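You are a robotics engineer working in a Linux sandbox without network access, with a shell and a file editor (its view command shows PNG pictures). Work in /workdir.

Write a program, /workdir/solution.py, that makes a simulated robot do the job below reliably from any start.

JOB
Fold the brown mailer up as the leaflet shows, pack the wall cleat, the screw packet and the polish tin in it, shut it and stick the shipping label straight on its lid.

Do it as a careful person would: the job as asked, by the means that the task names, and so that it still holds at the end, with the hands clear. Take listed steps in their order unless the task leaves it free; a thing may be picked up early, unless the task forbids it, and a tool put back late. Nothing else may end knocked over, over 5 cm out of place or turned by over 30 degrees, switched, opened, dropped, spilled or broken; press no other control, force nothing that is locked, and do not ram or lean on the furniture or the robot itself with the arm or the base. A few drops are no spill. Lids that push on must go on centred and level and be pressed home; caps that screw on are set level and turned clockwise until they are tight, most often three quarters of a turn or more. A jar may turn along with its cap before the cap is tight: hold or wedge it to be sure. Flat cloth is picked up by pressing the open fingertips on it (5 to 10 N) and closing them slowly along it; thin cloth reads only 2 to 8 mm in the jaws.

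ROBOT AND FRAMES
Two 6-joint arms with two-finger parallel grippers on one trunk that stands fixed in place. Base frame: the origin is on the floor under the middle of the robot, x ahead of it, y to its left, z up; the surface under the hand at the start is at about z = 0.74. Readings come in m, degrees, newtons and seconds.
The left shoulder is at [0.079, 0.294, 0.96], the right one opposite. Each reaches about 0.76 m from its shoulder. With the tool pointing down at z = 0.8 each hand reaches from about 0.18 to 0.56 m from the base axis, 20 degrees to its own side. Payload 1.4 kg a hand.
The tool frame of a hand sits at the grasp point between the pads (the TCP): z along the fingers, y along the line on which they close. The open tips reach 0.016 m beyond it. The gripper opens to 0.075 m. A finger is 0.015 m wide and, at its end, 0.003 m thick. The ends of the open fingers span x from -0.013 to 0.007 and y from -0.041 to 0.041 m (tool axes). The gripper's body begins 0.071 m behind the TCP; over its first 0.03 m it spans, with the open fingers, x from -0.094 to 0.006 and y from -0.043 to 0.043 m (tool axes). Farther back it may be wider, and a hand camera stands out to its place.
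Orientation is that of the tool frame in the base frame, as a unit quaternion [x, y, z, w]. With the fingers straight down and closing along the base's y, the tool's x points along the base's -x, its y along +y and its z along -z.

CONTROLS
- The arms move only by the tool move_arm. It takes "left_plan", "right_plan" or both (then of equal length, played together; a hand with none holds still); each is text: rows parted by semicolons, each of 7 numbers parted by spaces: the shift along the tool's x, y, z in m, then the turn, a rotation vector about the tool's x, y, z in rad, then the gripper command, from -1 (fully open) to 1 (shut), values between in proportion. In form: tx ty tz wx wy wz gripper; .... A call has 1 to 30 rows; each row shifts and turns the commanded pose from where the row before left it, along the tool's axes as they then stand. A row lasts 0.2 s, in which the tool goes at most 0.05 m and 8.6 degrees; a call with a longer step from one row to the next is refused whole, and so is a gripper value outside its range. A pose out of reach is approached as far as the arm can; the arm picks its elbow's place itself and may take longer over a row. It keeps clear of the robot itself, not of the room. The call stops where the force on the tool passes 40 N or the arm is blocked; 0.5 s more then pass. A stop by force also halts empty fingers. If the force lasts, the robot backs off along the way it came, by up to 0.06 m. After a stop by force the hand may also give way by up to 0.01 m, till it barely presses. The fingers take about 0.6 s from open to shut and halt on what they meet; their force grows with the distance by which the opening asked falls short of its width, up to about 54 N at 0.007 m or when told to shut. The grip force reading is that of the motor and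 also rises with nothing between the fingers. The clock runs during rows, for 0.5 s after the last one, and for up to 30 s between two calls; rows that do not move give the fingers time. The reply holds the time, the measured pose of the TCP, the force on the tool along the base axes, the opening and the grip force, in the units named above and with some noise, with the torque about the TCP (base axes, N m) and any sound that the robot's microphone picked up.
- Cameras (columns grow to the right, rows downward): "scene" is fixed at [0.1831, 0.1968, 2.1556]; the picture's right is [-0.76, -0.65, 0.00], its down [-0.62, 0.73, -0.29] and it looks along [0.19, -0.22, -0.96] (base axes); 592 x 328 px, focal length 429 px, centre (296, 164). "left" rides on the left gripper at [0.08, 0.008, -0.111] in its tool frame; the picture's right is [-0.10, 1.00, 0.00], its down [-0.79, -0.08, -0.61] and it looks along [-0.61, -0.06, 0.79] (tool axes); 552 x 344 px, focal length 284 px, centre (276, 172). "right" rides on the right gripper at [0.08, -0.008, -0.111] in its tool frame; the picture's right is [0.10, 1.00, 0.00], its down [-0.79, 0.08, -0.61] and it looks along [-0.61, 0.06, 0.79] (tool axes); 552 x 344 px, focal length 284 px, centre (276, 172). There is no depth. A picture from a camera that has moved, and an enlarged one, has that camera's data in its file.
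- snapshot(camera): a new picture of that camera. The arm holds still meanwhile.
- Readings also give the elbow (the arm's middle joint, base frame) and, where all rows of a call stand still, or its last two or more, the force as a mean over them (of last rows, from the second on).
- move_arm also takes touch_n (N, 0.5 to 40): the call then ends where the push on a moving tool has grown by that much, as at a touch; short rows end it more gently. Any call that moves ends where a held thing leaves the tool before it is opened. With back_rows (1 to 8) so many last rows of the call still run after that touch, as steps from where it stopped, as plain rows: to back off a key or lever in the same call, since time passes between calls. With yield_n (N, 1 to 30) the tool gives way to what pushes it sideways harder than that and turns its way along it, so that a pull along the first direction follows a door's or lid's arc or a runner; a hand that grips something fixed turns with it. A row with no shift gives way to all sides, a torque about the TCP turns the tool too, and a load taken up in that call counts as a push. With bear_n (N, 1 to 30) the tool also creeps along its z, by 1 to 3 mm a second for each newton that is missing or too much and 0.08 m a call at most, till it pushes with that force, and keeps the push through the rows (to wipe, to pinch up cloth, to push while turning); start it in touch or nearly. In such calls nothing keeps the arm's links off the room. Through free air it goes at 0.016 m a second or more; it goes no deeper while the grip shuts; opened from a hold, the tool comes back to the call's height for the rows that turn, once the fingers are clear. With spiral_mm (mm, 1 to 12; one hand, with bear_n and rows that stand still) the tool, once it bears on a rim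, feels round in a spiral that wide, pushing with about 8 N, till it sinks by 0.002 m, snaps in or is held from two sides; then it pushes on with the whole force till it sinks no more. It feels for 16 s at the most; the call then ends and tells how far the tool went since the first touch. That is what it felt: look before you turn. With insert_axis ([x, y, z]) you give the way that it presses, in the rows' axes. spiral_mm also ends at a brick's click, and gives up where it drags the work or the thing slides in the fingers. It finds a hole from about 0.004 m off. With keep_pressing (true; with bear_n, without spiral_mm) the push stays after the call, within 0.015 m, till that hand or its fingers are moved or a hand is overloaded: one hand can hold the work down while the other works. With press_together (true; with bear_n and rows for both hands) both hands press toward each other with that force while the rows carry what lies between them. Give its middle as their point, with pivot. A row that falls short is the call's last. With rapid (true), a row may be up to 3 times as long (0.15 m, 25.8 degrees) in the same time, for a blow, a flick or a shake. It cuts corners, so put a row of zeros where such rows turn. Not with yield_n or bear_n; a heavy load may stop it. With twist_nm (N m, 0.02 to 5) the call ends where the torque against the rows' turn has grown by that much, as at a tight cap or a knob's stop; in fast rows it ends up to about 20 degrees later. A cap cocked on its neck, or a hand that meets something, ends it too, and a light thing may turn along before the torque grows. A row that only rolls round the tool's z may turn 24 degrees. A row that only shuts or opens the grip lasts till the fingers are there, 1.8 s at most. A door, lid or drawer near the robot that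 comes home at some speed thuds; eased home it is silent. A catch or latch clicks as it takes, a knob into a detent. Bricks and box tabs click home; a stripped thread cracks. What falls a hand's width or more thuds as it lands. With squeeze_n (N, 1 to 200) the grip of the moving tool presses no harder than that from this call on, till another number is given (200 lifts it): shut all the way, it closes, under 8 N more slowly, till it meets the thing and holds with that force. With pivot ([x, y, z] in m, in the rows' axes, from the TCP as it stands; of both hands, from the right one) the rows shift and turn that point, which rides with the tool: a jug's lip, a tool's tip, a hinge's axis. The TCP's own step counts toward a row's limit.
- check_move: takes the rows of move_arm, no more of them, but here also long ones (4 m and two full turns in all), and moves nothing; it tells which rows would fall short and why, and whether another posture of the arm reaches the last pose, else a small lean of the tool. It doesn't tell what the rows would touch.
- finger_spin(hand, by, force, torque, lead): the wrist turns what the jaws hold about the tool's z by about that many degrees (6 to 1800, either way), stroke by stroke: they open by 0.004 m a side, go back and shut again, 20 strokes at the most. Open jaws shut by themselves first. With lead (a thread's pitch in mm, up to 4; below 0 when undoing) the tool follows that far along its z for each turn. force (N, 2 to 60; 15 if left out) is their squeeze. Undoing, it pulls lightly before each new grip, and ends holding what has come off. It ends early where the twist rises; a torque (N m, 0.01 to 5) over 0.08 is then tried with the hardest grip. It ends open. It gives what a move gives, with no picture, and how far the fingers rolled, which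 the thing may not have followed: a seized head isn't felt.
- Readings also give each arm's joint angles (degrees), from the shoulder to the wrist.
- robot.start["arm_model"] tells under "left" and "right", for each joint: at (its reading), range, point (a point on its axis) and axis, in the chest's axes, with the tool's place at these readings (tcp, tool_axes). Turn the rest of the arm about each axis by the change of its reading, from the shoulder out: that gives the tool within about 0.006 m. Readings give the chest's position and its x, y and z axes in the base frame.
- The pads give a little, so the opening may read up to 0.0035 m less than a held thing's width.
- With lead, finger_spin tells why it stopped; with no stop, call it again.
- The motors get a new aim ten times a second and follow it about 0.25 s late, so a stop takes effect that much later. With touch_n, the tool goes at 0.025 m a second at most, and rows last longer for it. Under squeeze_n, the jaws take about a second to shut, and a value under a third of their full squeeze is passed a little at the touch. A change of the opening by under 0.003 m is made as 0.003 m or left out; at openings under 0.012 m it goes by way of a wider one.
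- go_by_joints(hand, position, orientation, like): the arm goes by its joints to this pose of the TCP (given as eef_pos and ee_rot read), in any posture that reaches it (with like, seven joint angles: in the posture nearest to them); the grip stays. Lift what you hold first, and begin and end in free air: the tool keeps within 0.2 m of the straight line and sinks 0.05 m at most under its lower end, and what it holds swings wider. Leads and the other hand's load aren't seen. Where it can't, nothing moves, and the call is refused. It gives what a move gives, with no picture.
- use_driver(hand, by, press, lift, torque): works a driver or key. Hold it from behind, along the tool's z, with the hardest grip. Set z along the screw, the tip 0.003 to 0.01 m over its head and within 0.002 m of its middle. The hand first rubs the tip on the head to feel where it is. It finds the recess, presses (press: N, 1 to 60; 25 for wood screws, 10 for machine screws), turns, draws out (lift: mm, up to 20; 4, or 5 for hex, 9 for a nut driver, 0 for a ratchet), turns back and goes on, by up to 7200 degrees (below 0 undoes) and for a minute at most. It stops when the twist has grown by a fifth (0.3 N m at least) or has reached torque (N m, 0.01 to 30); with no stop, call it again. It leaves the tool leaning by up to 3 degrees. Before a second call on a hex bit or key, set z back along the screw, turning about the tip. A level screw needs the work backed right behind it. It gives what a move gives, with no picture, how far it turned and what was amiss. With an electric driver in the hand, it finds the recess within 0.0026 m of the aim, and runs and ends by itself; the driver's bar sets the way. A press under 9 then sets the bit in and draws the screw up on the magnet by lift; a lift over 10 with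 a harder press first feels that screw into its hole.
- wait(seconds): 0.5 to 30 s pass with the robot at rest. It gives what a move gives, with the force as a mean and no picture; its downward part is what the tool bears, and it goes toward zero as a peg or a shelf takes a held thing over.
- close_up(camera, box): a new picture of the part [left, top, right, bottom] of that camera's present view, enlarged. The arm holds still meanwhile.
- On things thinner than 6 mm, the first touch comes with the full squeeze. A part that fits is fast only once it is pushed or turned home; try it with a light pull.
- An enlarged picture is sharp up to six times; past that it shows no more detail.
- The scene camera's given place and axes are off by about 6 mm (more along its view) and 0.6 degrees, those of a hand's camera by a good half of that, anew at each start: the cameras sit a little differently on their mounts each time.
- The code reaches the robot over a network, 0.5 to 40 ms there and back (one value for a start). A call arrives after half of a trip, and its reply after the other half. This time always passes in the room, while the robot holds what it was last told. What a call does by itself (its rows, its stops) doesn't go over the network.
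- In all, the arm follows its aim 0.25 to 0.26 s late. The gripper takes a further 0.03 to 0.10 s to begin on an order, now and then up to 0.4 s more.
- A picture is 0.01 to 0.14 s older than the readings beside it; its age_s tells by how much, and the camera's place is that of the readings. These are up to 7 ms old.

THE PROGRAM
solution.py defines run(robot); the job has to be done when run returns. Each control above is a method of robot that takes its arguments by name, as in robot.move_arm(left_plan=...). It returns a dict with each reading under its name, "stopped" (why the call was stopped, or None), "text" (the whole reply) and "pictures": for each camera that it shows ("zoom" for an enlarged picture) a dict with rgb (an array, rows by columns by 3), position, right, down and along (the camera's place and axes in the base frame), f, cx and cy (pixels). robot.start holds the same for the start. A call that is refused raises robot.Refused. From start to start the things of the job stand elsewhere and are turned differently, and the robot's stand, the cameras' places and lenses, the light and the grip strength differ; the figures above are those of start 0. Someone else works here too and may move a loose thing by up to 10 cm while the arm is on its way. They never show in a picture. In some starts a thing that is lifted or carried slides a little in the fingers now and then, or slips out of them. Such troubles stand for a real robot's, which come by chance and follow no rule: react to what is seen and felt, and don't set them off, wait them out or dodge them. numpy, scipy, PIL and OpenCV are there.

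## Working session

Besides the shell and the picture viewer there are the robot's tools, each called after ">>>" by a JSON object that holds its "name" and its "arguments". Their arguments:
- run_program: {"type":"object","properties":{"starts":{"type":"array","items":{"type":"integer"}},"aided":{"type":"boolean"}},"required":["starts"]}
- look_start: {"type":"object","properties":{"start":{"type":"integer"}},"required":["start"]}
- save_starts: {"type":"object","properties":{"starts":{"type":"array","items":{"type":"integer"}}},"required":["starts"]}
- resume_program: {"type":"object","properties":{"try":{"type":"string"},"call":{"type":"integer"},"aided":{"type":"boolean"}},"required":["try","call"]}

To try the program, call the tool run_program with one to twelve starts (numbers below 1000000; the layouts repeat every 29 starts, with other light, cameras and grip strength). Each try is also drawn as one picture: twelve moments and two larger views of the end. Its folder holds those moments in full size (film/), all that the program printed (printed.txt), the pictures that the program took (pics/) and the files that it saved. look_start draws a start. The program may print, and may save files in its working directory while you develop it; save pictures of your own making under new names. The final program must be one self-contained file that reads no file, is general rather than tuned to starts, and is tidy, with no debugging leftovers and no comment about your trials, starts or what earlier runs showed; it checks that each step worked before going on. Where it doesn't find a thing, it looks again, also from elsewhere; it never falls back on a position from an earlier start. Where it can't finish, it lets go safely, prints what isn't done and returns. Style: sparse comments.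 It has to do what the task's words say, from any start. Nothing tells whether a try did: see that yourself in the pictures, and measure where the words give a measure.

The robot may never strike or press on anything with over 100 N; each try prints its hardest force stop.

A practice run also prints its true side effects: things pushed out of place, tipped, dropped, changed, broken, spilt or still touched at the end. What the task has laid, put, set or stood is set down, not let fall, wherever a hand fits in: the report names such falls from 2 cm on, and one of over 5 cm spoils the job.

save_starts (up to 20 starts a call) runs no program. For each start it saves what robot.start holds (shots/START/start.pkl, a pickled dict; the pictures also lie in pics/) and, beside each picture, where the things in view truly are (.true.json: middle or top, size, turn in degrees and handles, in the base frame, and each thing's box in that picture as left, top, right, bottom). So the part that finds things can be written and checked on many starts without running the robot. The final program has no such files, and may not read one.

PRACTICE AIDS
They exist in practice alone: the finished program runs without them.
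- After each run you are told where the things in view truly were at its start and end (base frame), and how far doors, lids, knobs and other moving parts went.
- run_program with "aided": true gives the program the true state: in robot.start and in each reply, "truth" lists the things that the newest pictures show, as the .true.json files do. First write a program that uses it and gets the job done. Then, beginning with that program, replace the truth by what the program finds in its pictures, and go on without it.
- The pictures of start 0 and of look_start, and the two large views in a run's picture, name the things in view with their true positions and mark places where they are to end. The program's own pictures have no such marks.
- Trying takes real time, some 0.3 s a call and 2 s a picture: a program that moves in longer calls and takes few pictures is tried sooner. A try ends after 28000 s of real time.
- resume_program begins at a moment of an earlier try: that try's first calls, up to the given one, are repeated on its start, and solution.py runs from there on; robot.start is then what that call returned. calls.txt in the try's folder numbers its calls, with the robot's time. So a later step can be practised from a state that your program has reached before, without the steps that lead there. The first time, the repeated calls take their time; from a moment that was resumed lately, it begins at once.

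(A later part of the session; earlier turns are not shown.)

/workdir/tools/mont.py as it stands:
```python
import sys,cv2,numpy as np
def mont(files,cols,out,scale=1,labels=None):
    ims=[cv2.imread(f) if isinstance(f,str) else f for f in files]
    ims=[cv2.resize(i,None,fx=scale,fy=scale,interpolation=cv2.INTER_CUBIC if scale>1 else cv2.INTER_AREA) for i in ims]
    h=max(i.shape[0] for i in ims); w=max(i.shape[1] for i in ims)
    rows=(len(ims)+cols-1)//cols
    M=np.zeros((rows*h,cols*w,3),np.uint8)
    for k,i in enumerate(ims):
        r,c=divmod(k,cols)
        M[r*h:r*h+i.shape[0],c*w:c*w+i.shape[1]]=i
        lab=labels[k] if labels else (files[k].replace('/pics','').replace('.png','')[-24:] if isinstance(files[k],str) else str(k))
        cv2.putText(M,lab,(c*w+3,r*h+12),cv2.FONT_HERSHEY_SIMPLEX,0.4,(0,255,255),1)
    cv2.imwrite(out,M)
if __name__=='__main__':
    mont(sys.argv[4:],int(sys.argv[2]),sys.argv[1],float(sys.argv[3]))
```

>>> {"name": "run_program", "arguments": {"starts": [1], "aided": true}}

```text
start 1: the program ran to its end; ended at 0 s after 7 calls; force stops 0; side effects: none; picture: runs/003_start1/film.png
truly, at the start (base frame, m): brown mailer middle [0.402, 0.041, 0.741], turned -125.0 degrees; wall cleat middle [0.414, 0.364, 0.748], turned 1.0 degrees; brown mailer inside top [0.405, 0.038, 0.743], turned -125.0 degrees; screw packet middle [0.501, 0.396, 0.748], turned -149.0 degrees; polish tin middle [0.586, 0.308, 0.748], turned 84.0 degrees; shipping label middle [0.479, -0.401, 0.815], turned -53.0 degrees; brown mailer right front ear middle [0.246, -0.009, 0.741], turned to -0.0 degrees (shut 90.0, open 0.0); brown mailer right outer wall middle [0.322, -0.072, 0.741], turned to 0.0 degrees (shut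 90.0, open 0.0); brown mailer right wall top middle [0.301, -0.104, 0.741], turned to 0.0 degrees (shut 90.0, open 0.0); brown mailer right inner wall middle [0.279, -0.134, 0.741], turned to 0.0 degrees (shut 90.0, open 0.0); brown mailer left front ear middle [0.395, 0.203, 0.741], turned to -0.0 degrees (shut 90.0, open 0.0); brown mailer front wall middle [0.32, 0.098, 0.741], turned to 0.0 degrees (shut 90.0, open 0.0); brown mailer right back ear middle [0.408, -0.122, 0.741], turned to 0.0 degrees (shut 90.0, open 0.0); brown mailer left wall top middle [0.502, 0.185, 0.741], turned to 0.0 degrees (shut 90.0, open 0.0); brown mailer left inner wall middle [0.524, 0.215, 0.741], turned to 0.0 degrees (shut 90.0, open 0.0); brown mailer left outer wall middle [0.481, 0.154, 0.741], turned to 0.0 degrees (shut 90.0, open 0.0)
truly, at the end (base frame, m): brown mailer middle [0.402, 0.041, 0.741], turned -125.0 degrees; wall cleat middle [0.414, 0.364, 0.748], turned 1.0 degrees; brown mailer inside top [0.405, 0.038, 0.743], turned -125.0 degrees; screw packet middle [0.501, 0.396, 0.748], turned -149.0 degrees; polish tin middle [0.586, 0.308, 0.748], turned 84.0 degrees; shipping label middle [0.479, -0.401, 0.815], turned -53.0 degrees; brown mailer right front ear middle [0.246, -0.009, 0.741], turned to -0.0 degrees (shut 90.0, open 0.0); brown mailer right outer wall middle [0.322, -0.072, 0.741], turned to 0.0 degrees (shut 90.0, open 0.0); brown mailer right wall top middle [0.301, -0.104, 0.741], turned to 0.0 degrees (shut 90.0, open 0.0); brown mailer right inner wall middle [0.279, -0.134, 0.741], turned to 0.0 degrees (shut 90.0, open 0.0); brown mailer left front ear middle [0.395, 0.203, 0.741], turned to -0.0 degrees (shut 90.0, open 0.0); brown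 mailer front wall middle [0.32, 0.098, 0.741], turned to 0.0 degrees (shut 90.0, open 0.0); brown mailer right back ear middle [0.408, -0.122, 0.741], turned to 0.0 degrees (shut 90.0, open 0.0); brown mailer left wall top middle [0.502, 0.185, 0.741], turned to 0.0 degrees (shut 90.0, open 0.0); brown mailer left inner wall middle [0.524, 0.215, 0.741], turned to 0.0 degrees (shut 90.0, open 0.0); brown mailer left outer wall middle [0.481, 0.154, 0.741], turned to 0.0 degrees (shut 90.0, open 0.0)
truly, parts that move: brown mailer right front ear turns from 90 (shut) to 0 (open) degrees: -0 at the start, -0 to -0 on the way, -0 at the end; brown mailer right outer wall turns from 90 (shut) to 0 (open) degrees: 0 at the start, 0 to 0 on the way, 0 at the end; brown mailer right wall top turns from 90 (shut) to 0 (open) degrees: 0 at the start, 0 to 0 on the way, 0 at the end; brown mailer right inner wall turns from 90 (shut) to 0 (open) degrees: 0 at the start, 0 to 0 on the way, 0 at the end; brown mailer left front ear turns from 90 (shut) to 0 (open) degrees: -0 at the start, -0 to -0 on the way, -0 at the end; brown mailer front wall turns from 90 (shut) to 0 (open) degrees: 0 at the start, 0 to 0 on the way, 0 at the end; brown mailer right back ear turns from 90 (shut) to 0 (open) degrees: 0 at the start, 0 to 0 on the way, 0 at the end; brown mailer left wall top turns from 90 (shut) to 0 (open) degrees: 0 at the start, 0 to 0 on the way, 0 at the end
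.401, 0.815], 'size': [0.092, 0.1, 0.0], 'yaw': -53.0, 'tilt': 0, 'foot_top_z': [0.814, 0.816]}, {'name': 'brown mailer right front ear', 'centre': [0.246, -0.009, 0.741], 'handles': [[0.236, -0.031, 0.741]], 'moves': 'turns', 'axis': [-0.82, 0.57, 0.0], 'pivot': [0.262, 0.016, 0.741], 'now': -0.0, 'shut_open': [90.0, 0.0]}, {'name': 'brown mailer right outer wall', 'centre': [0.322, -0.072, 0.741], 'moves': 'turns', 'axis': [-0.82, 0.57, 0.0], 'pivot': [0.342, -0.044, 0.741], 'now': 0.0, 'shut_open': [90.0, 0.0]}, {'name': 'brown mailer right wall top', 'centre': [0.301, -0.104, 0.741], 'moves': 'turns', 'axis': [-0.82, 0.57, 0.0], 'pivot': [0.303, -0.101, 0.741], 'now': 0.0, 'shut_open': [90.0, 0.0]}, {'name': 'brown mailer right inner wall', 'centre': [0.279, -0.134, 0.741], 'handles': [[0.264, -0.156, 0.741]], 'moves': 'turns', 'axis': [-0.82, 0.57, 0.0], 'pivot': [0.299, -0.106, 0.741], 'now': 0.0, 'shut_open': [90.0, 0.0]}, {'name': 'brown mailer left front ear', 'centre': [0.395, 0.203, 0.741], 'handles': [[0.412, 0.221, 0.741]], 'moves': 'turns', 'axis': [0.82, -0.57, 0.0], 'pivot': [0.376, 0.18, 0.741], 'now': -0.0, 'shut_open': [90.0, 0.0]}, {'name': 'brown mailer front wall', 'centre': [0.32, 0.098, 0.741], 'moves': 'turns', 'axis': [0.57, 0.82, 0.0], 'pivot': [0.348, 0.078, 0.741], 'now': 0.0, 'shut_open': [90.0, 0.0]}, {'name': 'brown mailer right back ear', 'centre': [0.408, -0.122, 0.741], 'handles': [[0.391, -0.139, 0.741]], 'moves': 'turns', 'axis': [-0.82, 0.57, 0.0], 'pivot': [0.427, -0.099, 0.741], 'now': 0.0, 'shut_open': [90.0, 0.0]}, {'name': 'brown mailer left wall top', 'centre': [0.502, 0.185, 0.741], 'moves': 'turns', 'axis': [0.82, -0.57, 0.0], 'pivot': [0.5, 0.182, 0.741], 'now': 0.0, 'shut_open': [90.0, 0.0]}, {'name': 'brown mailer left inner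 wall', 'centre': [0.524, 0.215, 0.741], 'handles': [[0.539, 0.237, 0.741]], 'moves': 'turns', 'axis': [0.82, -0.57, 0.0], 'pivot': [0.504, 0.187, 0.741], 'now': 0.0, 'shut_open': [90.0, 0.0]}, {'name': 'brown mailer left outer wall', 'centre': [0.481, 0.154, 0.741], 'moves': 'turns', 'axis': [0.82, -0.57, 0.0], 'pivot': [0.461, 0.125, 0.741], 'now': 0.0, 'shut_open': [90.0, 0.0]}]
2.34 times; it has an f, cx and cy of its own
{'zoom': {'position': array([0.2791, 0.045 , 1.8292]), 'right': array([-0.5513, -0.8343,  0.    ]), 'down': array([-0.8193,  0.5414, -0.1889]), 'along': array([ 0.1576, -0.1042, -0.982 ]), 'f': 927.7, 'cx': 602.9, 'cy': 384.2, 'age_s': 0.053, 'rgb': (328, 592, 3)}}
```

```bash
cd /workdir && ls -R runs/003_start1 | head -50; cat runs/003_start1/calls.txt; head -c 2500 runs/003_start1/printed.txt; python3 tools/mont.py v/a.png 2 1.5 runs/003_start1/pics/00[2-7]_zoom.png
```

```text
runs/003_start1:
calls.txt
film
film.png
pics
printed.txt
solution.py

runs/003_start1/film:
00_0s.png
01_0s.png
02_0s.png
03_0s.png
04_0s.png
05_0s.png
06_0s.png
07_0s.png
08_0s.png
09_0s.png
10_0s.png
11_0s.png

runs/003_start1/pics:
000_left.json
000_left.png
000_right.json
000_right.png
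000_scene.json
000_scene.png
001_zoom.json
001_zoom.png
002_zoom.json
002_zoom.png
003_zoom.json
003_zoom.png
004_zoom.json
004_zoom.png
005_zoom.json
005_zoom.png
006_zoom.json
006_zoom.png
007_zoom.json
007_zoom.png
1 0.0 s close_up
2 0.0 s close_up
3 0.0 s close_up
4 0.1 s close_up
5 0.1 s close_up
6 0.1 s close_up
7 0.1 s close_up
{'stopped': <class 'NoneType'>, 'text': <class 'str'>, 'time_s': <class 'float'>, 'left_eef_pos': <class 'list'>, 'left_ee_rot': <class 'list'>, 'left_contact_force': <class 'list'>, 'left_ft_torque': <class 'list'>, 'left_grip_width': <class 'float'>, 'left_finger_force': <class 'float'>, 'left_joint angles': <class 'list'>, 'left_elbow': <class 'list'>, 'right_eef_pos': <class 'list'>, 'right_ee_rot': <class 'list'>, 'right_contact_force': <class 'list'>, 'right_ft_torque': <class 'list'>, 'right_grip_width': <class 'float'>, 'right_finger_force': <class 'float'>, 'right_joint angles': <class 'list'>, 'right_elbow': <class 'list'>, 'chest position': <class 'list'>, 'chest axes': <class 'list'>, 'truth': <class 'list'>, 'pictures': <class 'dict'>, 'arm_model': <class 'dict'>}
['Refused', 'start']
[{'name': 'brown mailer', 'centre': [0.402, 0.041, 0.741], 'size': [0.206, 0.131, 0.003], 'yaw': -125.0, 'tilt': 0, 'foot_top_z': [0.74, 0.743]}, {'name': 'wall cleat', 'centre': [0.414, 0.364, 0.748], 'size': [0.044, 0.13, 0.016], 'yaw': 1.0, 'tilt': 0, 'foot_top_z': [0.74, 0.756]}, {'name': 'brown mailer inside', 'top': [0.405, 0.038, 0.743], 'size': [0.162, 0.104], 'yaw': -125.0}, {'name': 'screw packet', 'centre': [0.501, 0.396, 0.748], 'size': [0.048, 0.07, 0.016], 'yaw': -149.0, 'tilt': 0, 'foot_top_z': [0.74, 0.756]}, {'name': 'polish tin', 'centre': [0.586, 0.308, 0.748], 'size': [0.052, 0.052, 0.016], 'yaw': 84.0, 'tilt': 0, 'foot_top_z':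 [0.74, 0.756]}, {'name': 'shipping label', 'centre': [0.479, -0.401, 0.815], 'size': [0.092, 0.1, 0.0], 'yaw': -53.0, 'tilt': 0, 'foot_top_z': [0.814, 0.816]}, {'name': 'brown mailer right front ear', 'centre': [0.246, -0.009, 0.741], 'handles': [[0.236, -0.031, 0.741]], 'moves': 'turns', 'axis': [-0.82, 0.57, 0.0], 'pivot': [0.262, 0.016, 0.741], 'now': -0.0, 'shut_open': [90.0, 0.0]}, {'name': 'brown mailer right outer wall', 'centre': [0.322, -0.072, 0.741], 'moves': 'turns', 'axis': [-0.82, 0.57, 0.0], 'pivot': [0.342, -0.044, 0.741], 'now': 0.0, 'shut_open': [90.0, 0.0]}, {'name': 'brown mailer right wall top', 'centre': [0.301, -0.104, 0.741], 'moves': 'turns', 'axis': [-0.82, 0.57, 0.0], 'pivot': [0.303, -0.101, 0.741], 'now': 0.0, 'shut_open': [90.0, 0.0]}, {'name': 'brown mailer right inner wall', 'centre': [0.279, -0.134, 0.741], 'handles': [[0.264, -0.156, 0.741]], 'moves': 'turns', 'axis': [-0.82, 0.57, 0.0], 'pivot': [0.299, -0.106, 0.741], 'now': 0.0, 'shut_open': [90.0, 0.0]}, {'name': 'brown mailer left 
```

View /workdir/v/a.png

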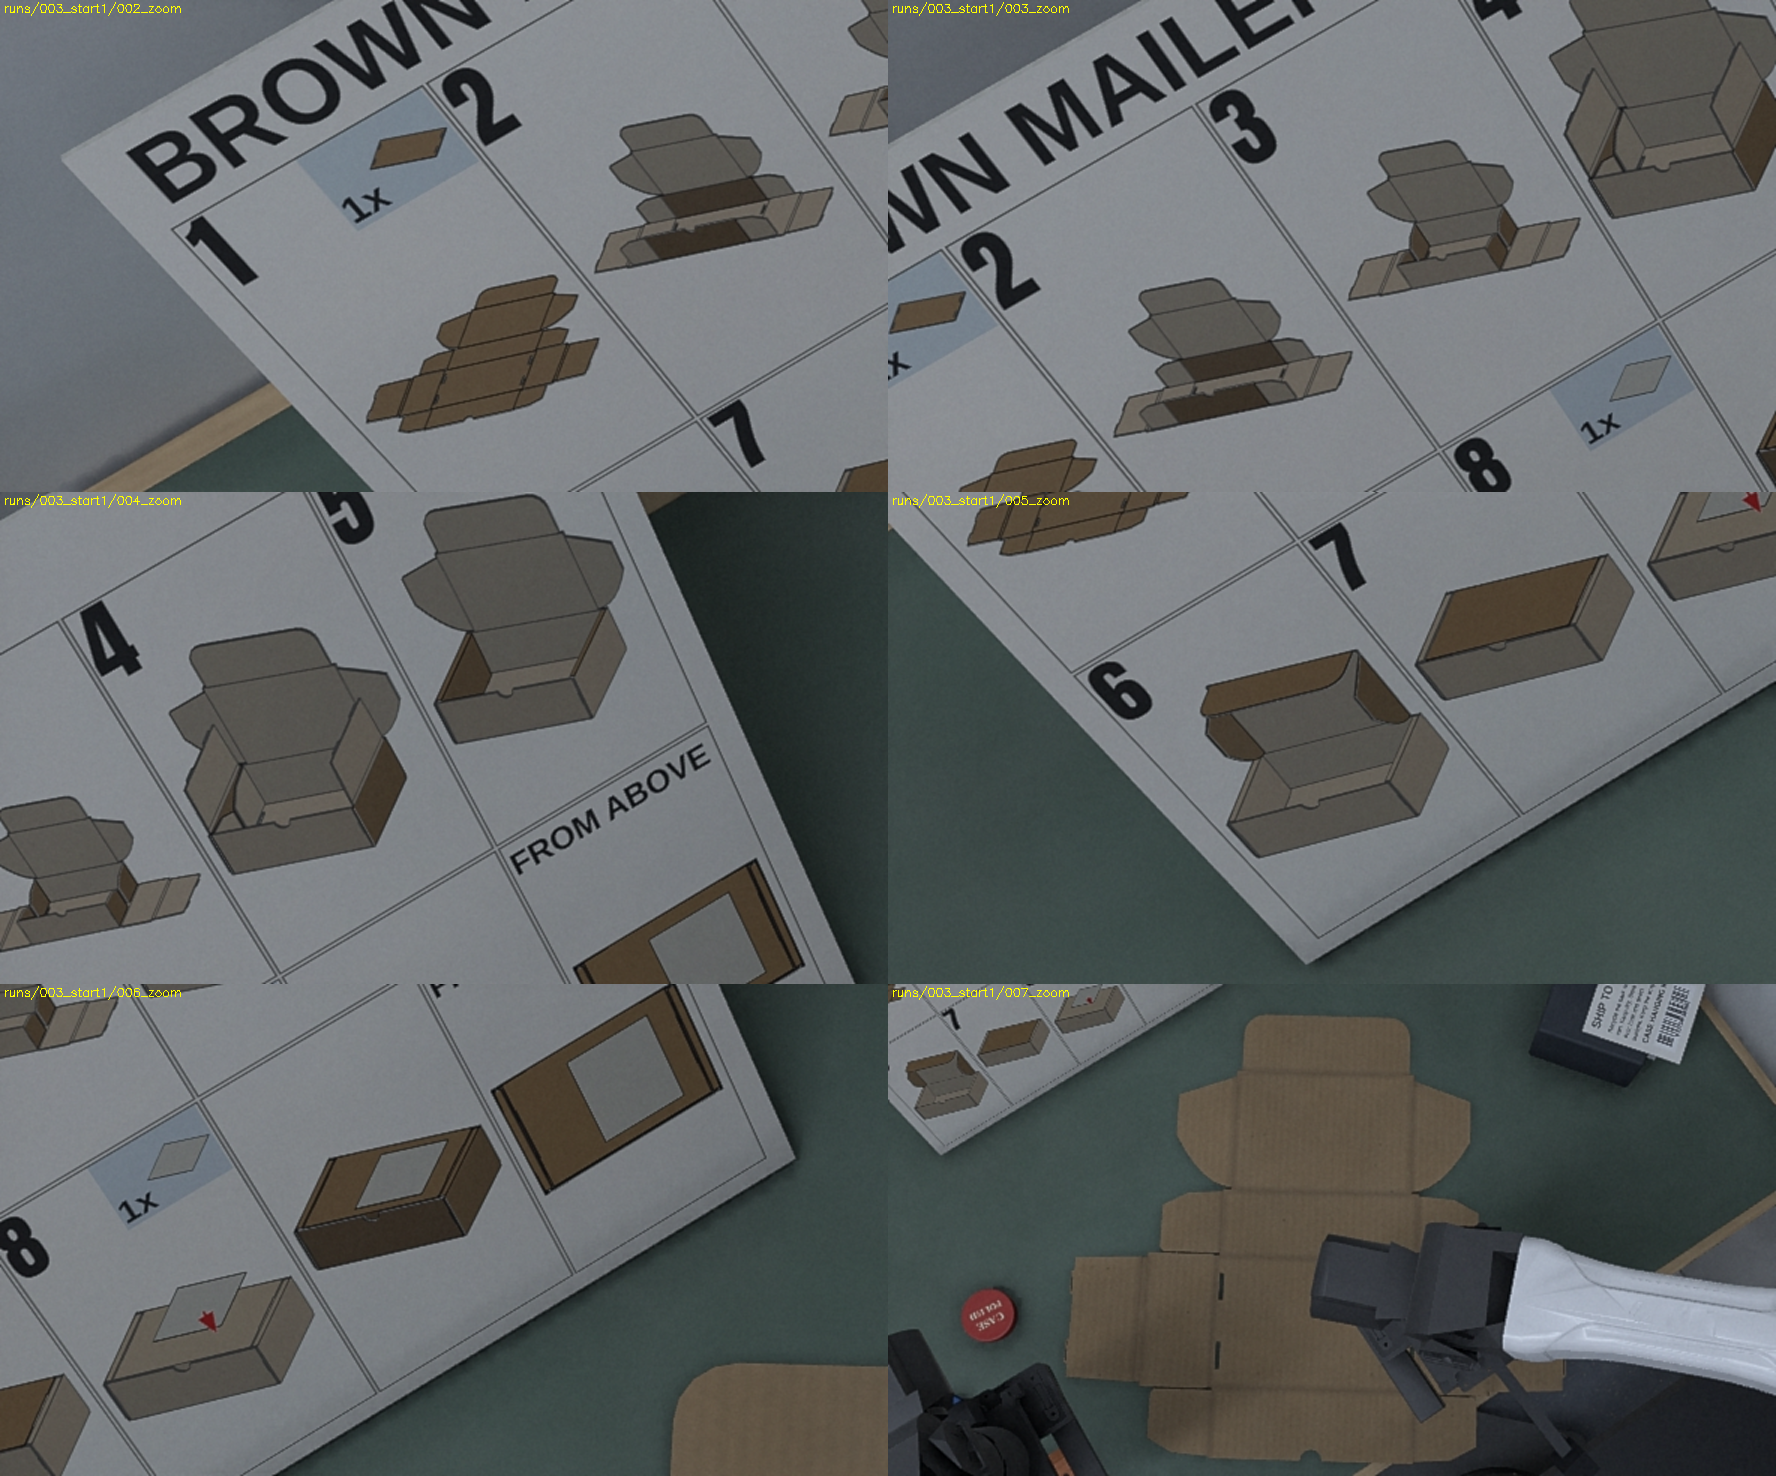

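View /workdir/runs/003_start1/film.png

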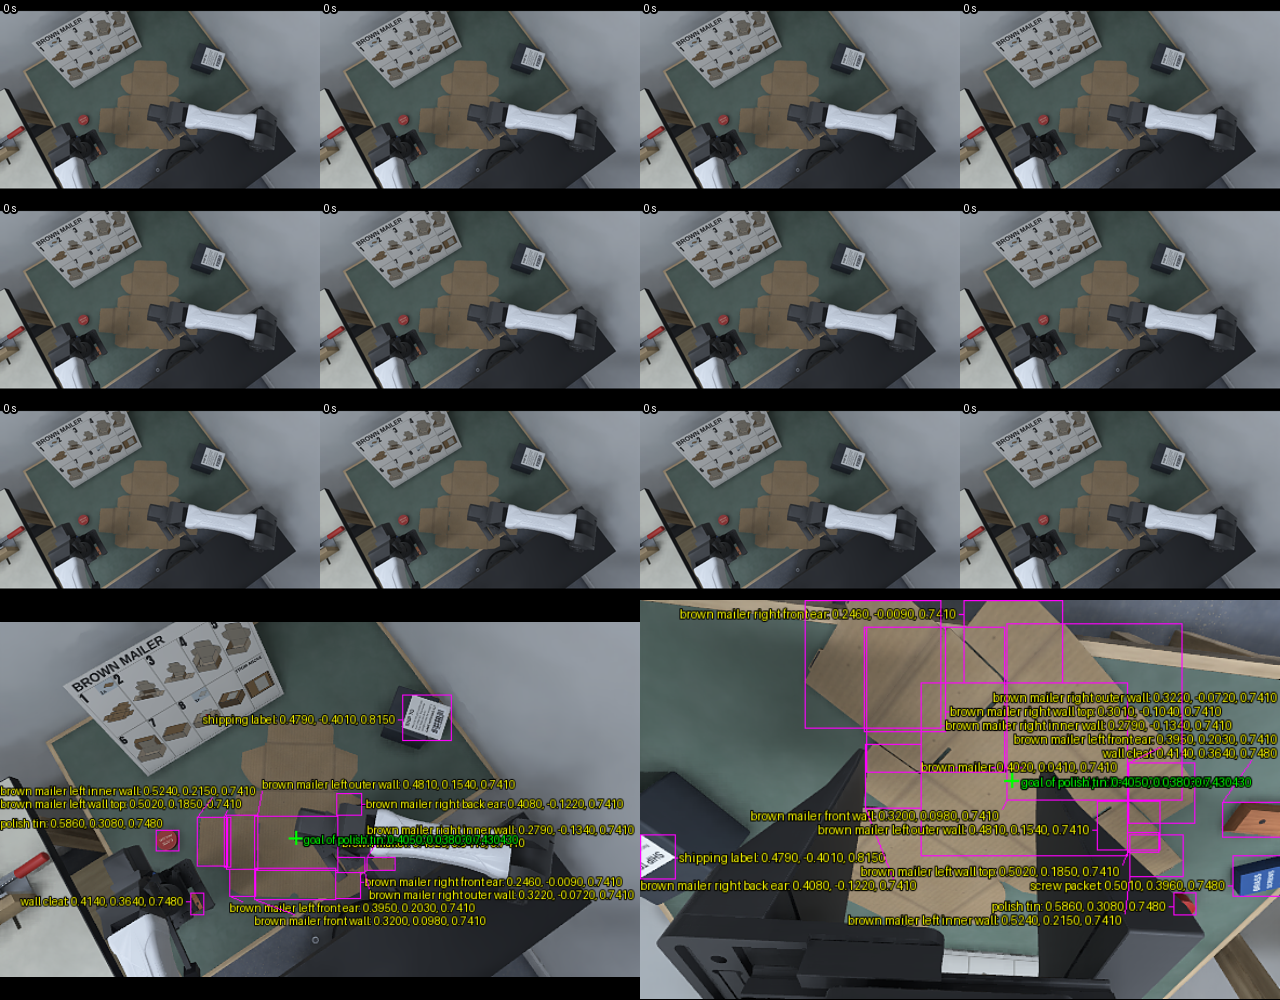

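```bash
cd /workdir && python3 tools/mont.py v/a.png 3 1 $(for i in 12 13 14 15 16 17 18 19 20 21 22 23 24 25 26 27 28; do echo shots/$i/pics/000_scene.png; done); python3 -c "
import cv2; print(cv2.imread('runs/003_start1/film/00_0s.png').shape)"
```

```text
(400, 640, 3)
```

View /workdir/v/a.png

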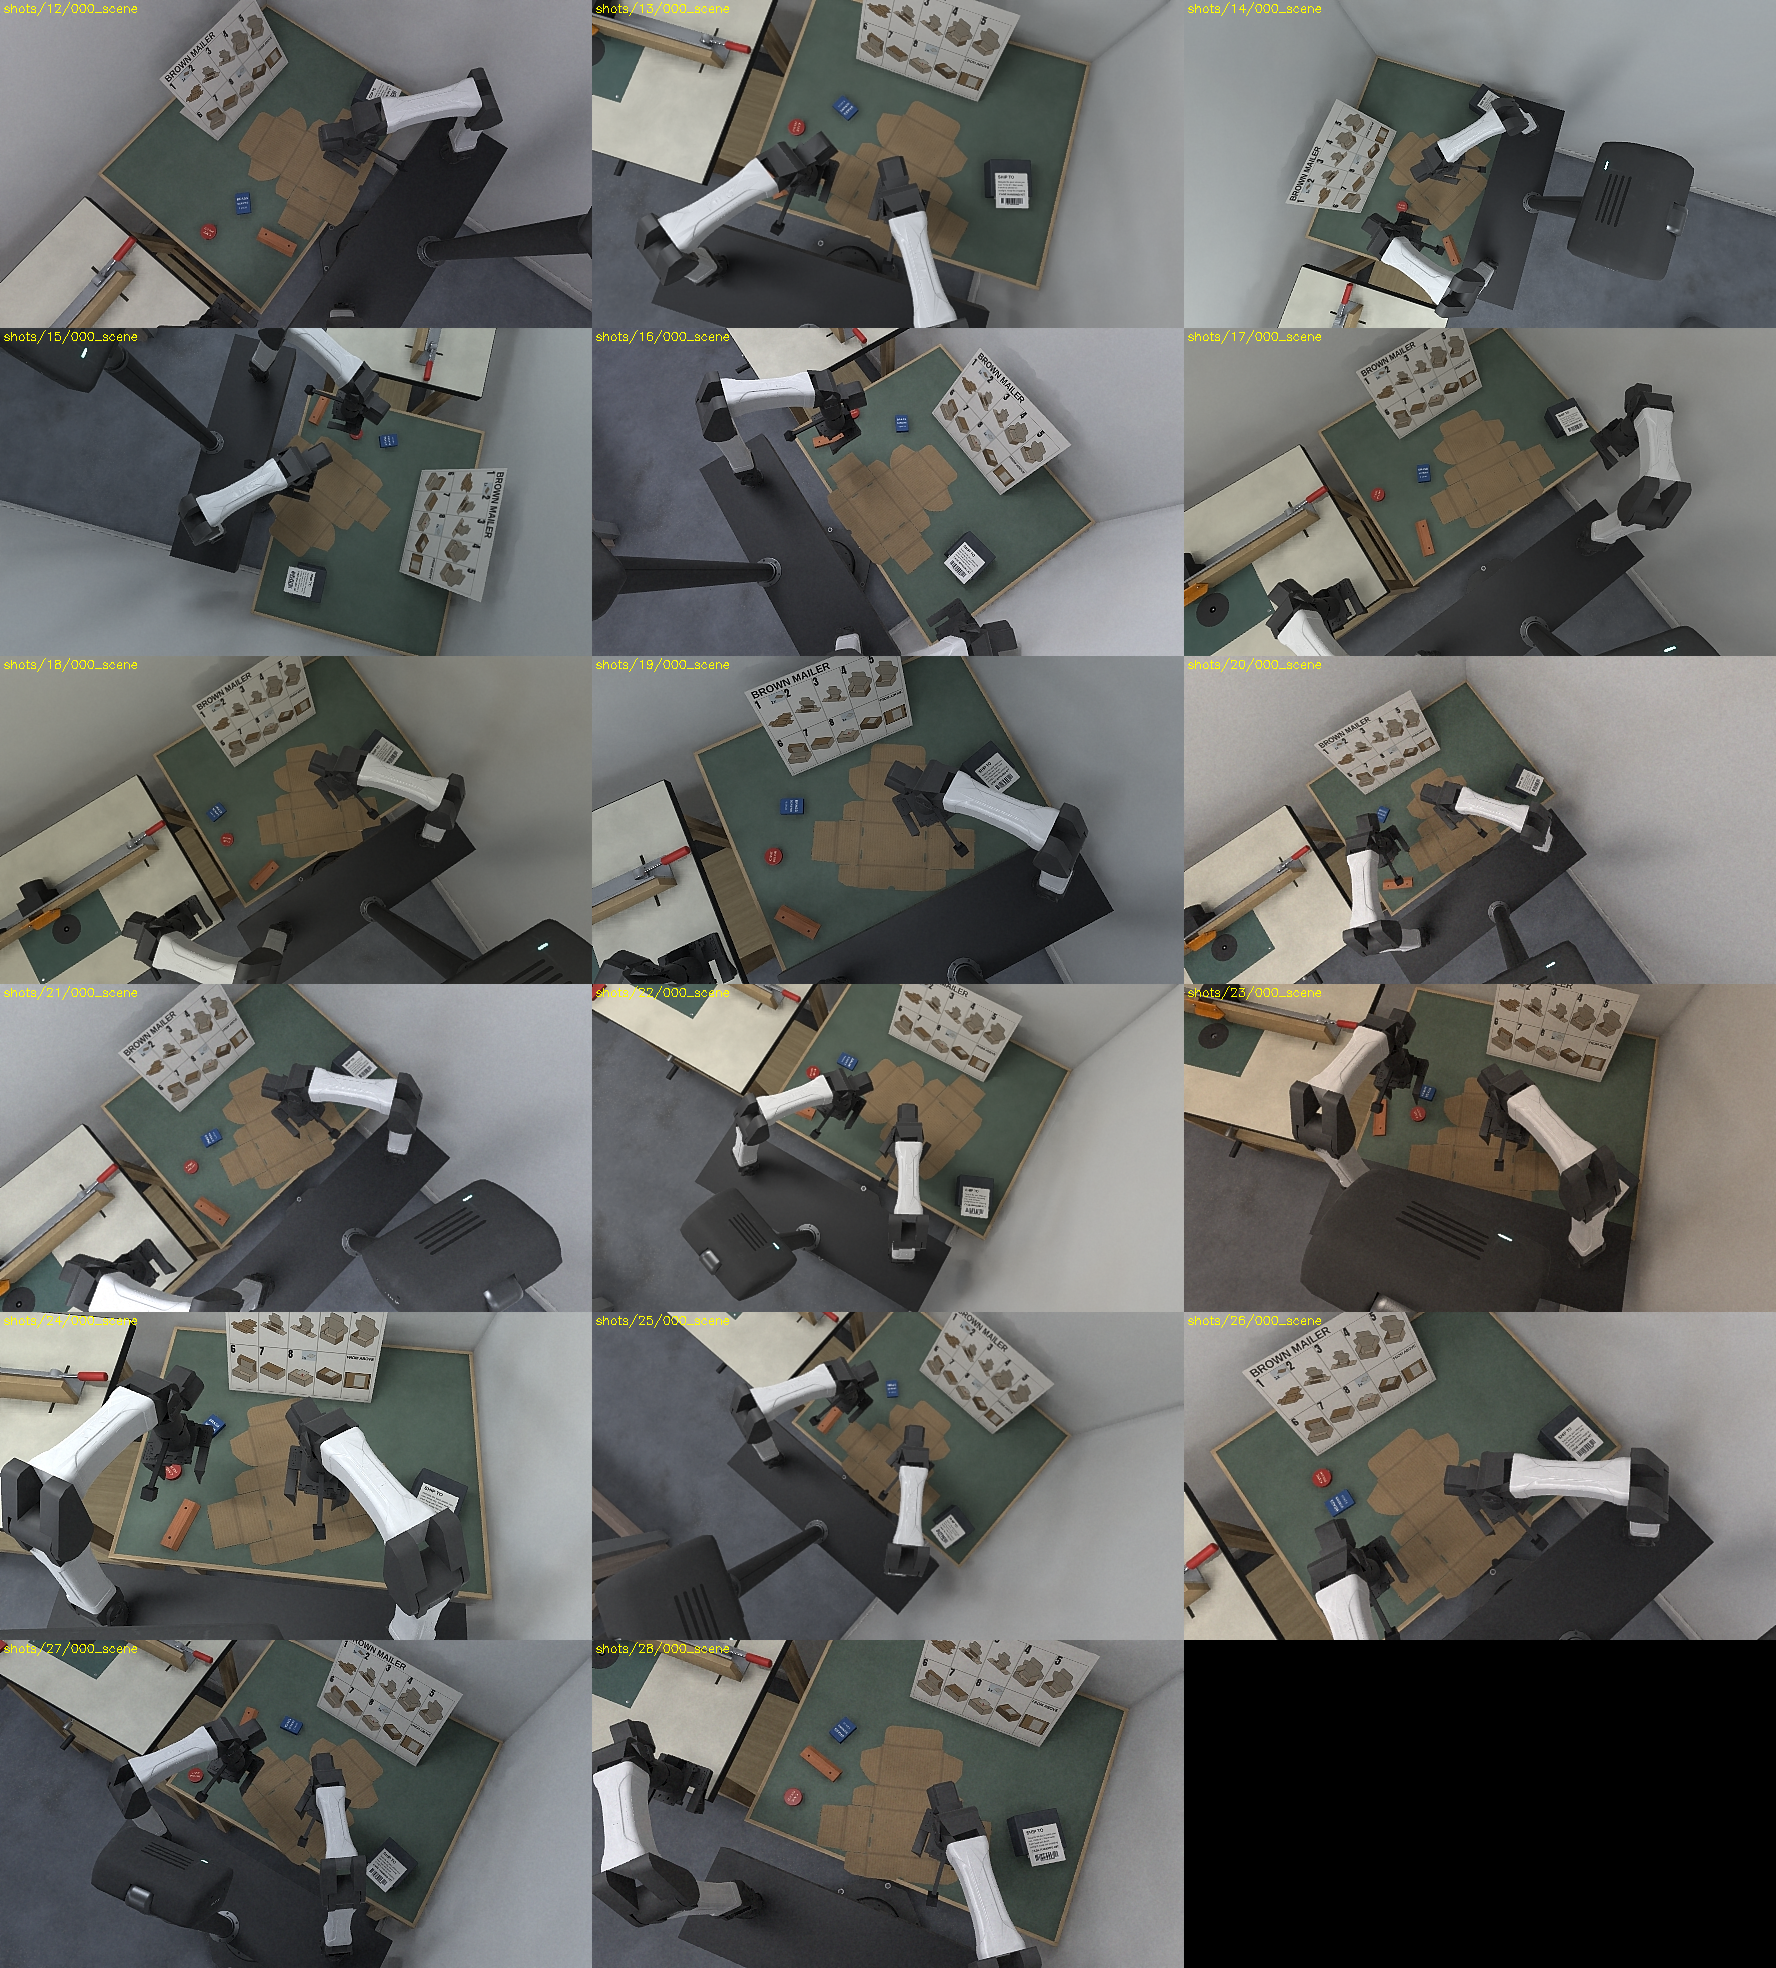

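```bash
cd /workdir && python3 - <<'E'
import json,pickle,numpy as np,collections
acc=collections.defaultdict(list)
for i in range(29):
    th={}
    for c in ['scene','left','right']:
        for t in json.load(open(f'/workdir/shots/{i}/pics/000_{c}.true.json'))['things']: th[t['name']]=t
    m=th['brown mailer']; a=np.radians(m['yaw']); R=np.array([[np.cos(a),-np.sin(a),0],[np.sin(a),np.cos(a),0],[0,0,1]])
    c=np.array(m['centre'])
    for n,t in th.items():
        if 'pivot' in t:
            acc[n].append(np.r_[(np.array(t['centre'])-c)@R*1000,(np.array(t['pivot'])-c)@R*1000,np.array(t['axis'])@R,(np.array(t['handles'][0])-c)@R*1000 if 'handles' in t else [0,0,0],t['shut_open']])
        if 'top' in t: acc[n].append(np.r_[(np.array(t['top'])-c)@R*1000])
    if 'label feeder' in th or any('feeder' in n for n in th):
        print([t for n,t in th.items() if 'feeder' in n], th['shipping label'])
    print(i,set(th)-set(acc)) if i<1 else 0
np.set_printoptions(precision=1,suppress=True,linewidth=200)
for n in sorted(acc): print(n,len(acc[n]),np.mean(acc[n],0))
for i in range(29):
    s=pickle.load(open(f'/workdir/shots/{i}/start.pkl','rb'))
    p=s['pictures']
    print(i,s['left_eef_pos'],s['right_eef_pos'],s['left_ee_rot'],s['chest position'],p['scene']['position'],p['scene']['f'],p['left']['f'],p['right']['f'],p['scene']['rgb'].shape,p['left']['rgb'].shape)
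E
```

```text
0 {'polish tin', 'wall cleat', 'screw packet', 'brown mailer', 'shipping label'}
[{'name': 'label feeder', 'centre': [0.458, -0.375, 0.777], 'size': [0.12, 0.118, 0.075], 'yaw': -64.0, 'tilt': 0, 'foot_top_z': [0.74, 0.815], 'box': [267, 131, 349, 234]}] {'name': 'shipping label', 'centre': [0.428, -0.39, 0.815], 'size': [0.092, 0.1, 0.0], 'yaw': -64.0, 'tilt': 0, 'foot_top_z': [0.814, 0.816], 'box': [266, 143, 343, 216]}
[{'name': 'label feeder', 'centre': [0.522, -0.323, 0.777], 'size': [0.12, 0.118, 0.075], 'yaw': -81.0, 'tilt': 0, 'foot_top_z': [0.74, 0.815], 'box': [290, 178, 339, 264]}] {'name': 'shipping label', 'centre': [0.49, -0.328, 0.815], 'size': [0.092, 0.1, 0.0], 'yaw': -81.0, 'tilt': 0, 'foot_top_z': [0.814, 0.816], 'box': [301, 197, 338, 248]}
[{'name': 'label feeder', 'centre': [0.483, -0.594, 0.777], 'size': [0.12, 0.118, 0.075], 'yaw': -101.0, 'tilt': 0, 'foot_top_z': [0.74, 0.815], 'box': [189, 173, 244, 256]}] {'name': 'shipping label', 'centre': [0.451, -0.588, 0.815], 'size': [0.092, 0.1, 0.0], 'yaw': -101.0, 'tilt': 0, 'foot_top_z': [0.814, 0.816], 'box': [191, 188, 237, 241]}
[{'name': 'label feeder', 'centre': [0.375, -0.335, 0.777], 'size': [0.12, 0.118, 0.075], 'yaw': -105.0, 'tilt': 0, 'foot_top_z': [0.74, 0.815], 'box': [0, 18, 95, 160]}] {'name': 'shipping label', 'centre': [0.343, -0.327, 0.815], 'size': [0.092, 0.1, 0.0], 'yaw': -105.0, 'tilt': 0, 'foot_top_z': [0.814, 0.816], 'box': [0, 8, 42, 126]}
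brown mailer back wall 20 [  0.4 100.2   0.    0.2  65.6   0.    1.   -0.    0.    0.    0.    0.   90.    0. ]
brown mailer front wall 26 [ -0.3 -99.7   0.   -0.  -65.5   0.   -1.    0.    0.    0.    0.    0.   90.    0. ]
brown mailer inside 29 [0.  3.9 2. ]
brown mailer left back ear 11 [-129.3   98.9    0.   -99.6  101.1    0.     0.     1.     0.  -153.1   95.1    0.    90.     0. ]
brown mailer left front ear 20 [-129.5  -98.4    0.  -100.1 -100.6    0.     0.     1.     0.  -153.6  -94.4    0.    90.     0. ]
brown mailer left inner wall 18 [-213.     0.4    0.  -178.9    0.4    0.     0.     1.     0.  -239.4    0.5    0.    90.     0. ]
brown mailer left lid wing 6 [-117.5  199.6    0.   -91.8  197.     0.     0.     1.     0.  -143.5  213.1    0.    90.     0. ]
brown mailer left outer wall 22 [-137.9    0.3    0.  -103.4    0.1    0.     0.     1.     0.     0.     0.     0.    90.     0. ]
brown mailer left wall top 21 [-175.9    0.3    0.  -172.4    0.3    0.     0.     1.     0.     0.     0.     0.    90.     0. ]
brown mailer lid 6 [  1.  198.4   0.    0.8 134.4   0.    1.   -0.    0.    0.    0.    0.   90.    0. ]
brown mailer right back ear 22 [129.8  98.5   0.  100.2 100.5   0.   -0.   -1.    0.  153.7  94.4   0.   90.    0. ]
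brown mailer right front ear 24 [ 129.3  -99.1    0.    99.8 -101.     0.    -0.    -1.     0.   153.3  -95.2    0.    90.     0. ]
brown mailer right inner wall 20 [213.3  -0.6   0.  179.2  -0.5   0.   -0.   -1.    0.  239.5  -0.7   0.   90.    0. ]
brown mailer right lid wing 8 [118.5 199.2   0.   92.2 196.6   0.   -0.   -1.    0.  144.3 212.5   0.   90.    0. ]
brown mailer right outer wall 26 [138.   -0.4   0.  103.4  -0.3   0.   -0.   -1.    0.    0.    0.    0.   90.    0. ]
brown mailer right wall top 27 [175.9  -0.6   0.  172.4  -0.5   0.   -0.   -1.    0.    0.    0.    0.   90.    0. ]
brown mailer tuck flap 4 [  2.  293.5   0.    1.5 262.3   0.    1.   -0.    0.    2.  316.4   0.   90.    0. ]
fence lock lever 2 [ -5.4 154.3 194.   -8.6 164.2 187.   -0.2  -0.1   0.   -3.3 147.7 199.    0.   75. ]
0 [0.3465, 0.1921, 0.9555] [0.3093, -0.1264, 0.9558] [0.005, 1.0, 0.0, 0.004] [0.0001, 0.0001, 0.9599] [0.2 0.2 2.2] 428.6 284.1 284.1 (328, 592, 3) (344, 552, 3)
1 [0.369, 0.2897, 0.9555] [0.2701, -0.0414, 0.9558] [0.004, 1.0, 0.004, 0.003] [0.0001, -0.0002, 0.9601] [0.3 0.  1.8] 396.0 284.1 284.1 (328, 592, 3) (344, 552, 3)
2 [0.3448, 0.1972, 0.9554] [0.3061, -0.1353, 0.9555] [0.004, 1.0, 0.004, 0.005] [-0.0, 0.0001, 0.96] [0.2 0.  2.1] 450.6 284.1 284.1 (328, 592, 3) (344, 552, 3)
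3 [0.2651, 0.4496, 1.0136] [0.3628, -0.2145, 0.9555] [-0.005, 1.0, 0.002, -0.005] [-0.0001, 0.0, 0.9599] [ 0.3 -0.1  1.9] 299.2 284.1 284.1 (328, 592, 3) (344, 552, 3)
4 [0.3493, 0.2633, 0.9834] [0.3203, -0.0945, 0.9559] [0.004, 1.0, 0.002, 0.004] [0.0, -0.0002, 0.9601] [ 0.2 -0.1  1.8] 279.1 284.1 284.1 (328, 592, 3) (344, 552, 3)
5 [0.3447, 0.1957, 0.9553] [0.2687, -0.0616, 1.0013] [0.004, 1.0, -0.001, 0.004] [-0.0, -0.0, 0.9602] [ 0.2 -0.2  1.8] 250.7 284.1 284.1 (328, 592, 3) (344, 552, 3)
6 [0.3189, 0.1049, 0.9558] [0.3089, -0.1281, 0.9958] [0.004, 1.0, 0.0, 0.004] [-0.0001, -0.0002, 0.96] [ 0.4 -0.1  1.8] 300.8 284.1 284.1 (328, 592, 3) (344, 552, 3)
7 [0.3113, 0.246, 0.9966] [0.3229, -0.0894, 0.9558] [0.005, 1.0, 0.003, 0.003] [-0.0, 0.0001, 0.9601] [ 0.3 -0.   1.9] 384.5 284.1 284.1 (328, 592, 3) (344, 552, 3)
8 [0.2893, 0.1679, 0.9849] [0.2653, -0.0634, 0.9841] [0.004, 1.0, -0.004, 0.002] [0.0, 0.0, 0.9601] [ 0.3 -0.2  1.8] 282.8 284.1 284.1 (328, 592, 3) (344, 552, 3)
9 [0.2765, 0.5753, 0.9558] [0.3203, -0.0936, 0.9561] [-0.005, 1.0, 0.005, 0.002] [0.0001, -0.0, 0.9599] [0.3 0.4 1.9] 347.6 284.1 284.1 (328, 592, 3) (344, 552, 3)
10 [0.3513, 0.1797, 0.9559] [0.3209, -0.0923, 0.9561] [0.004, 1.0, -0.006, 0.002] [-0.0001, 0.0002, 0.9602] [0.2 0.  1.8] 383.9 284.1 284.1 (328, 592, 3) (344, 552, 3)
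11 [0.2464, 0.4733, 1.008] [0.2698, -0.4451, 0.9922] [-0.005, 1.0, 0.0, -0.004] [0.0, -0.0001, 0.9599] [0.2 0.2 1.8] 307.2 284.1 284.1 (328, 592, 3) (344, 552, 3)
12 [0.243, 0.4831, 1.0137] [0.2699, -0.0535, 0.9788] [-0.005, 1.0, 0.004, -0.001] [-0.0001, 0.0, 0.96] [0.2 0.3 1.8] 322.5 284.1 284.1 (328, 592, 3) (344, 552, 3)
13 [0.3191, 0.1059, 0.9556] [0.3116, -0.1231, 0.9555] [0.004, 1.0, 0.001, 0.005] [-0.0, 0.0003, 0.9599] [ 0.3 -0.1  1.9] 361.3 284.1 284.1 (328, 592, 3) (344, 552, 3)
14 [0.3252, 0.2253, 0.9781] [0.2725, -0.0252, 0.9561] [0.004, 1.0, -0.004, 0.004] [-0.0001, -0.0001, 0.96] [0.2 0.  1.8] 230.9 284.1 284.1 (328, 592, 3) (344, 552, 3)
15 [0.3564, 0.1734, 0.9556] [0.2629, -0.0778, 1.0046] [0.005, 1.0, 0.001, 0.004] [0.0002, -0.0001, 0.96] [ 0.3 -0.2  1.8] 272.7 284.1 284.1 (328, 592, 3) (344, 552, 3)
16 [0.3287, 0.2213, 0.9555] [0.2857, -0.4197, 0.9542] [0.005, 1.0, 0.0, 0.003] [-0.0001, 0.0001, 0.9599] [ 0.3 -0.2  1.8] 292.3 284.1 284.1 (328, 592, 3) (344, 552, 3)
17 [0.2935, 0.4055, 0.9534] [0.2133, -0.5053, 1.0053] [-0.003, 1.0, 0.002, -0.004] [-0.0001, 0.0001, 0.96] [0.2 0.  1.9] 301.2 284.1 284.1 (328, 592, 3) (344, 552, 3)
18 [0.2333, 0.4893, 0.9818] [0.3169, -0.1043, 0.9825] [-0.004, 1.0, 0.004, -0.003] [0.0, -0.0001, 0.9602] [0.3 0.1 1.8] 271.2 284.1 284.1 (328, 592, 3) (344, 552, 3)
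19 [0.2216, 0.4997, 1.0087] [0.3257, -0.0808, 0.956] [-0.004, 1.0, 0.004, 0.0] [-0.0, -0.0, 0.9602] [0.2 0.1 1.8] 360.7 284.1 284.1 (328, 592, 3) (344, 552, 3)
20 [0.3563, 0.1742, 0.9556] [0.32, -0.1017, 0.9806] [0.006, 1.0, 0.002, 0.004] [-0.0003, 0.0001, 0.9599] [ 0.2 -0.1  1.9] 240.6 284.1 284.1 (328, 592, 3) (344, 552, 3)
21 [0.2628, 0.4584, 1.0176] [0.3101, -0.124, 0.9824] [-0.005, 1.0, 0.003, -0.005] [0.0, -0.0001, 0.9601] [0.1 0.1 1.9] 302.6 284.1 284.1 (328, 592, 3) (344, 552, 3)
22 [0.3222, 0.0892, 0.956] [0.3033, -0.1401, 0.9839] [0.004, 1.0, -0.005, 0.002] [-0.0001, -0.0001, 0.9601] [ 0.1 -0.2  2.2] 389.9 284.1 284.1 (328, 592, 3) (344, 552, 3)
23 [0.3393, 0.2716, 0.9557] [0.2731, -0.0257, 0.9559] [0.004, 1.0, -0.004, 0.003] [-0.0, -0.0001, 0.9601] [ 0.  -0.   1.8] 330.6 284.1 284.1 (328, 592, 3) (344, 552, 3)
24 [0.347, 0.1923, 0.9554] [0.3204, -0.0989, 0.9555] [0.005, 1.0, 0.001, 0.004] [-0.0, -0.0001, 0.9602] [ 0.  -0.1  1.8] 401.4 284.1 284.1 (328, 592, 3) (344, 552, 3)
25 [0.3472, 0.1924, 0.9554] [0.3203, -0.0989, 0.9557] [0.004, 1.0, 0.002, 0.005] [0.0001, -0.0002, 0.9599] [ 0.3 -0.1  1.8] 256.1 284.1 284.1 (328, 592, 3) (344, 552, 3)
26 [0.3165, 0.2388, 0.9554] [0.2707, -0.0475, 0.9556] [0.005, 1.0, 0.0, 0.004] [-0.0001, 0.0001, 0.9602] [0.2 0.1 1.8] 398.0 284.1 284.1 (328, 592, 3) (344, 552, 3)
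27 [0.2874, 0.1732, 1.0021] [0.3244, -0.0839, 0.956] [0.006, 1.0, 0.001, 0.003] [-0.0, 0.0001, 0.9601] [-0.  -0.2  2.1] 435.3 284.1 284.1 (328, 592, 3) (344, 552, 3)
28 [0.2261, 0.502, 0.9774] [0.3244, -0.0805, 0.9561] [-0.005, 1.0, 0.005, -0.002] [-0.0, 0.0, 0.96] [ 0.3 -0.   1.9] 389.8 284.1 284.1 (328, 592, 3) (344, 552, 3)
```

```bash
cd /workdir && cat > tools/kin.py <<'E'
import numpy as np
from scipy.spatial.transform import Rotation as Rot
def rotv(v):
    a=np.linalg.norm(v)
    if a<1e-12: return np.eye(3)
    k=np.asarray(v)/a; K=np.array([[0,-k[2],k[1]],[k[2],0,-k[0]],[-k[1],k[0],0]])
    return np.eye(3)+np.sin(a)*K+(1-np.cos(a))*K@K
class Arm:
    def __init__(s,m,chest):
        idx=[0,1,3,4,5,6]
        s.at=np.radians(np.array(m['at'])[idx]); s.rng=np.radians(np.array(m['range'])[idx])
        s.pt=np.array(m['point'])[idx]+chest; s.ax=np.array(m['axis'])[idx]; s.ax/=np.linalg.norm(s.ax,axis=1)[:,None]
        s.tcp=np.array(m['tcp'])+chest; U,_,V=np.linalg.svd(np.array(m['tool_axes']).T); s.R=U@V
    def fk(s,q):
        R=np.eye(3); t=np.zeros(3); P=[];A=[]
        for i in range(6):
            P.append(R@s.pt[i]+t); A.append(R@s.ax[i])
            Ri=rotv(s.ax[i]*(q[i]-s.at[i])); t=t+R@(s.pt[i]-Ri@s.pt[i]); R=R@Ri
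        return R@s.tcp+t,R@s.R,np.array(P),np.array(A)
    def ik(s,p,R,q0,it=40):
        q=np.array(q0,float)
        for _ in range(it):
            p1,R1,P,A=s.fk(q)
            e=np.r_[p-p1,0.2*Rot.from_matrix(R@R1.T).as_rotvec()]
            if np.linalg.norm(e)<1e-5: break
            J=np.vstack([np.cross(A,p1-P).T,0.2*A.T])
            d=np.linalg.solve(J.T@J+1e-5*np.eye(6),J.T@e)
            d*=min(1,0.4/np.abs(d).max())
            q=np.clip(q+d,s.rng[:,0],s.rng[:,1])
        return q,np.linalg.norm(e)
E
python3 - <<'E'
import sys; sys.path.insert(0,'tools')
from kin import *
import pickle
np.set_printoptions(precision=4,suppress=True,linewidth=200)
s0=pickle.load(open('shots/0/start.pkl','rb'))
for h in ('left','right'):
    A=Arm(s0['arm_model'][h],np.array([0,0,0.96]))
    print(A.fk(np.radians([0,0,90,0,90,0])))
    for i in (3,9,11,17):
        s=pickle.load(open(f'shots/{i}/start.pkl','rb'))
        q=np.radians(np.array(s[h+'_joint angles'])[[0,1,3,4,5,6]])
        p,R,_,_=A.fk(q); print(h,np.degrees(q),p-s[h+'_eef_pos'],np.degrees(Rot.from_matrix(R@Rot.from_quat(s[h+'_ee_rot']).as_matrix().T).as_rotvec()))
E
python3 tools/mont.py v/a.png 3 1 $(for i in 0 4 11 17 23 27; do echo shots/$i/pics/000_left.png  shots/$i/pics/000_right.png; done)
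```

```text
(array([0.5653, 0.3   , 1.24  ]), array([[-0.0001, -0.    ,  1.    ],
       [-0.    ,  1.    ,  0.    ],
       [-1.    , -0.    , -0.0001]]), array([[0.06  , 0.3   , 0.9191],
       [0.08  , 0.2999, 0.96  ],
       [0.0801, 0.3   , 1.224 ],
       [0.325 , 0.2999, 1.284 ],
       [0.399 , 0.2999, 1.3235],
       [0.4343, 0.2999, 1.284 ]]), array([[ 0.    ,  0.    , -1.    ],
       [ 0.    ,  1.    ,  0.    ],
       [ 0.    ,  1.    , -0.    ],
       [ 0.    ,  1.    , -0.    ],
       [ 0.0001, -0.    ,  1.    ],
       [-1.    , -0.    ,  0.0001]]))
left [-30.8   4.8  92.   83.6  90.5 -30.2] [-0.      0.0002  0.0002] [-0.0007  0.0302  0.0249]
left [-46.5  23.4  81.7  74.3  90.3 -45.9] [0.0002 0.0002 0.0002] [0.067  0.0352 0.0285]
left [-36.9   4.2  93.9  82.3  90.3 -36.3] [-0.      0.0004  0.0003] [0.0025 0.0464 0.0256]
left [-20.7   6.1 104.3  70.   90.3 -20.3] [-0.      0.      0.0001] [-0.0866  0.0257  0.0551]
(array([ 0.5653, -0.3   ,  1.24  ]), array([[ 0.    ,  0.0001,  1.    ],
       [-0.0001,  1.    , -0.0001],
       [-1.    , -0.0001,  0.    ]]), array([[ 0.06  , -0.3   ,  0.9191],
       [ 0.08  , -0.2999,  0.96  ],
       [ 0.08  , -0.3   ,  1.224 ],
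       [ 0.325 , -0.2999,  1.284 ],
       [ 0.399 , -0.3   ,  1.3235],
       [ 0.4343, -0.3   ,  1.284 ]]), array([[ 0.    ,  0.    ,  1.    ],
       [ 0.    ,  1.    ,  0.    ],
       [ 0.    ,  1.    ,  0.    ],
       [ 0.    ,  1.    ,  0.    ],
       [-0.    ,  0.    , -1.    ],
       [ 1.    , -0.0001,  0.    ]]))
right [13.8 18.5 88.5 72.7 89.7 13.2] [-0.0004  0.      0.0002] [0.012  0.1194 0.0309]
right [34.  20.9 85.1 73.5 89.5 33.5] [0.0003 0.0004 0.0003] [ 0.002  -0.0272  0.0463]
right [-29.5   4.5  97.2  78.3  90.5 -28.9] [ 0.0003  0.0001 -0.    ] [ 0.015  -0.0996 -0.024 ]
right [-45.9   2.8  96.   81.   90.4 -45.3] [0.0002 0.0003 0.    ] [-0.0856 -0.0813 -0.0246]
```

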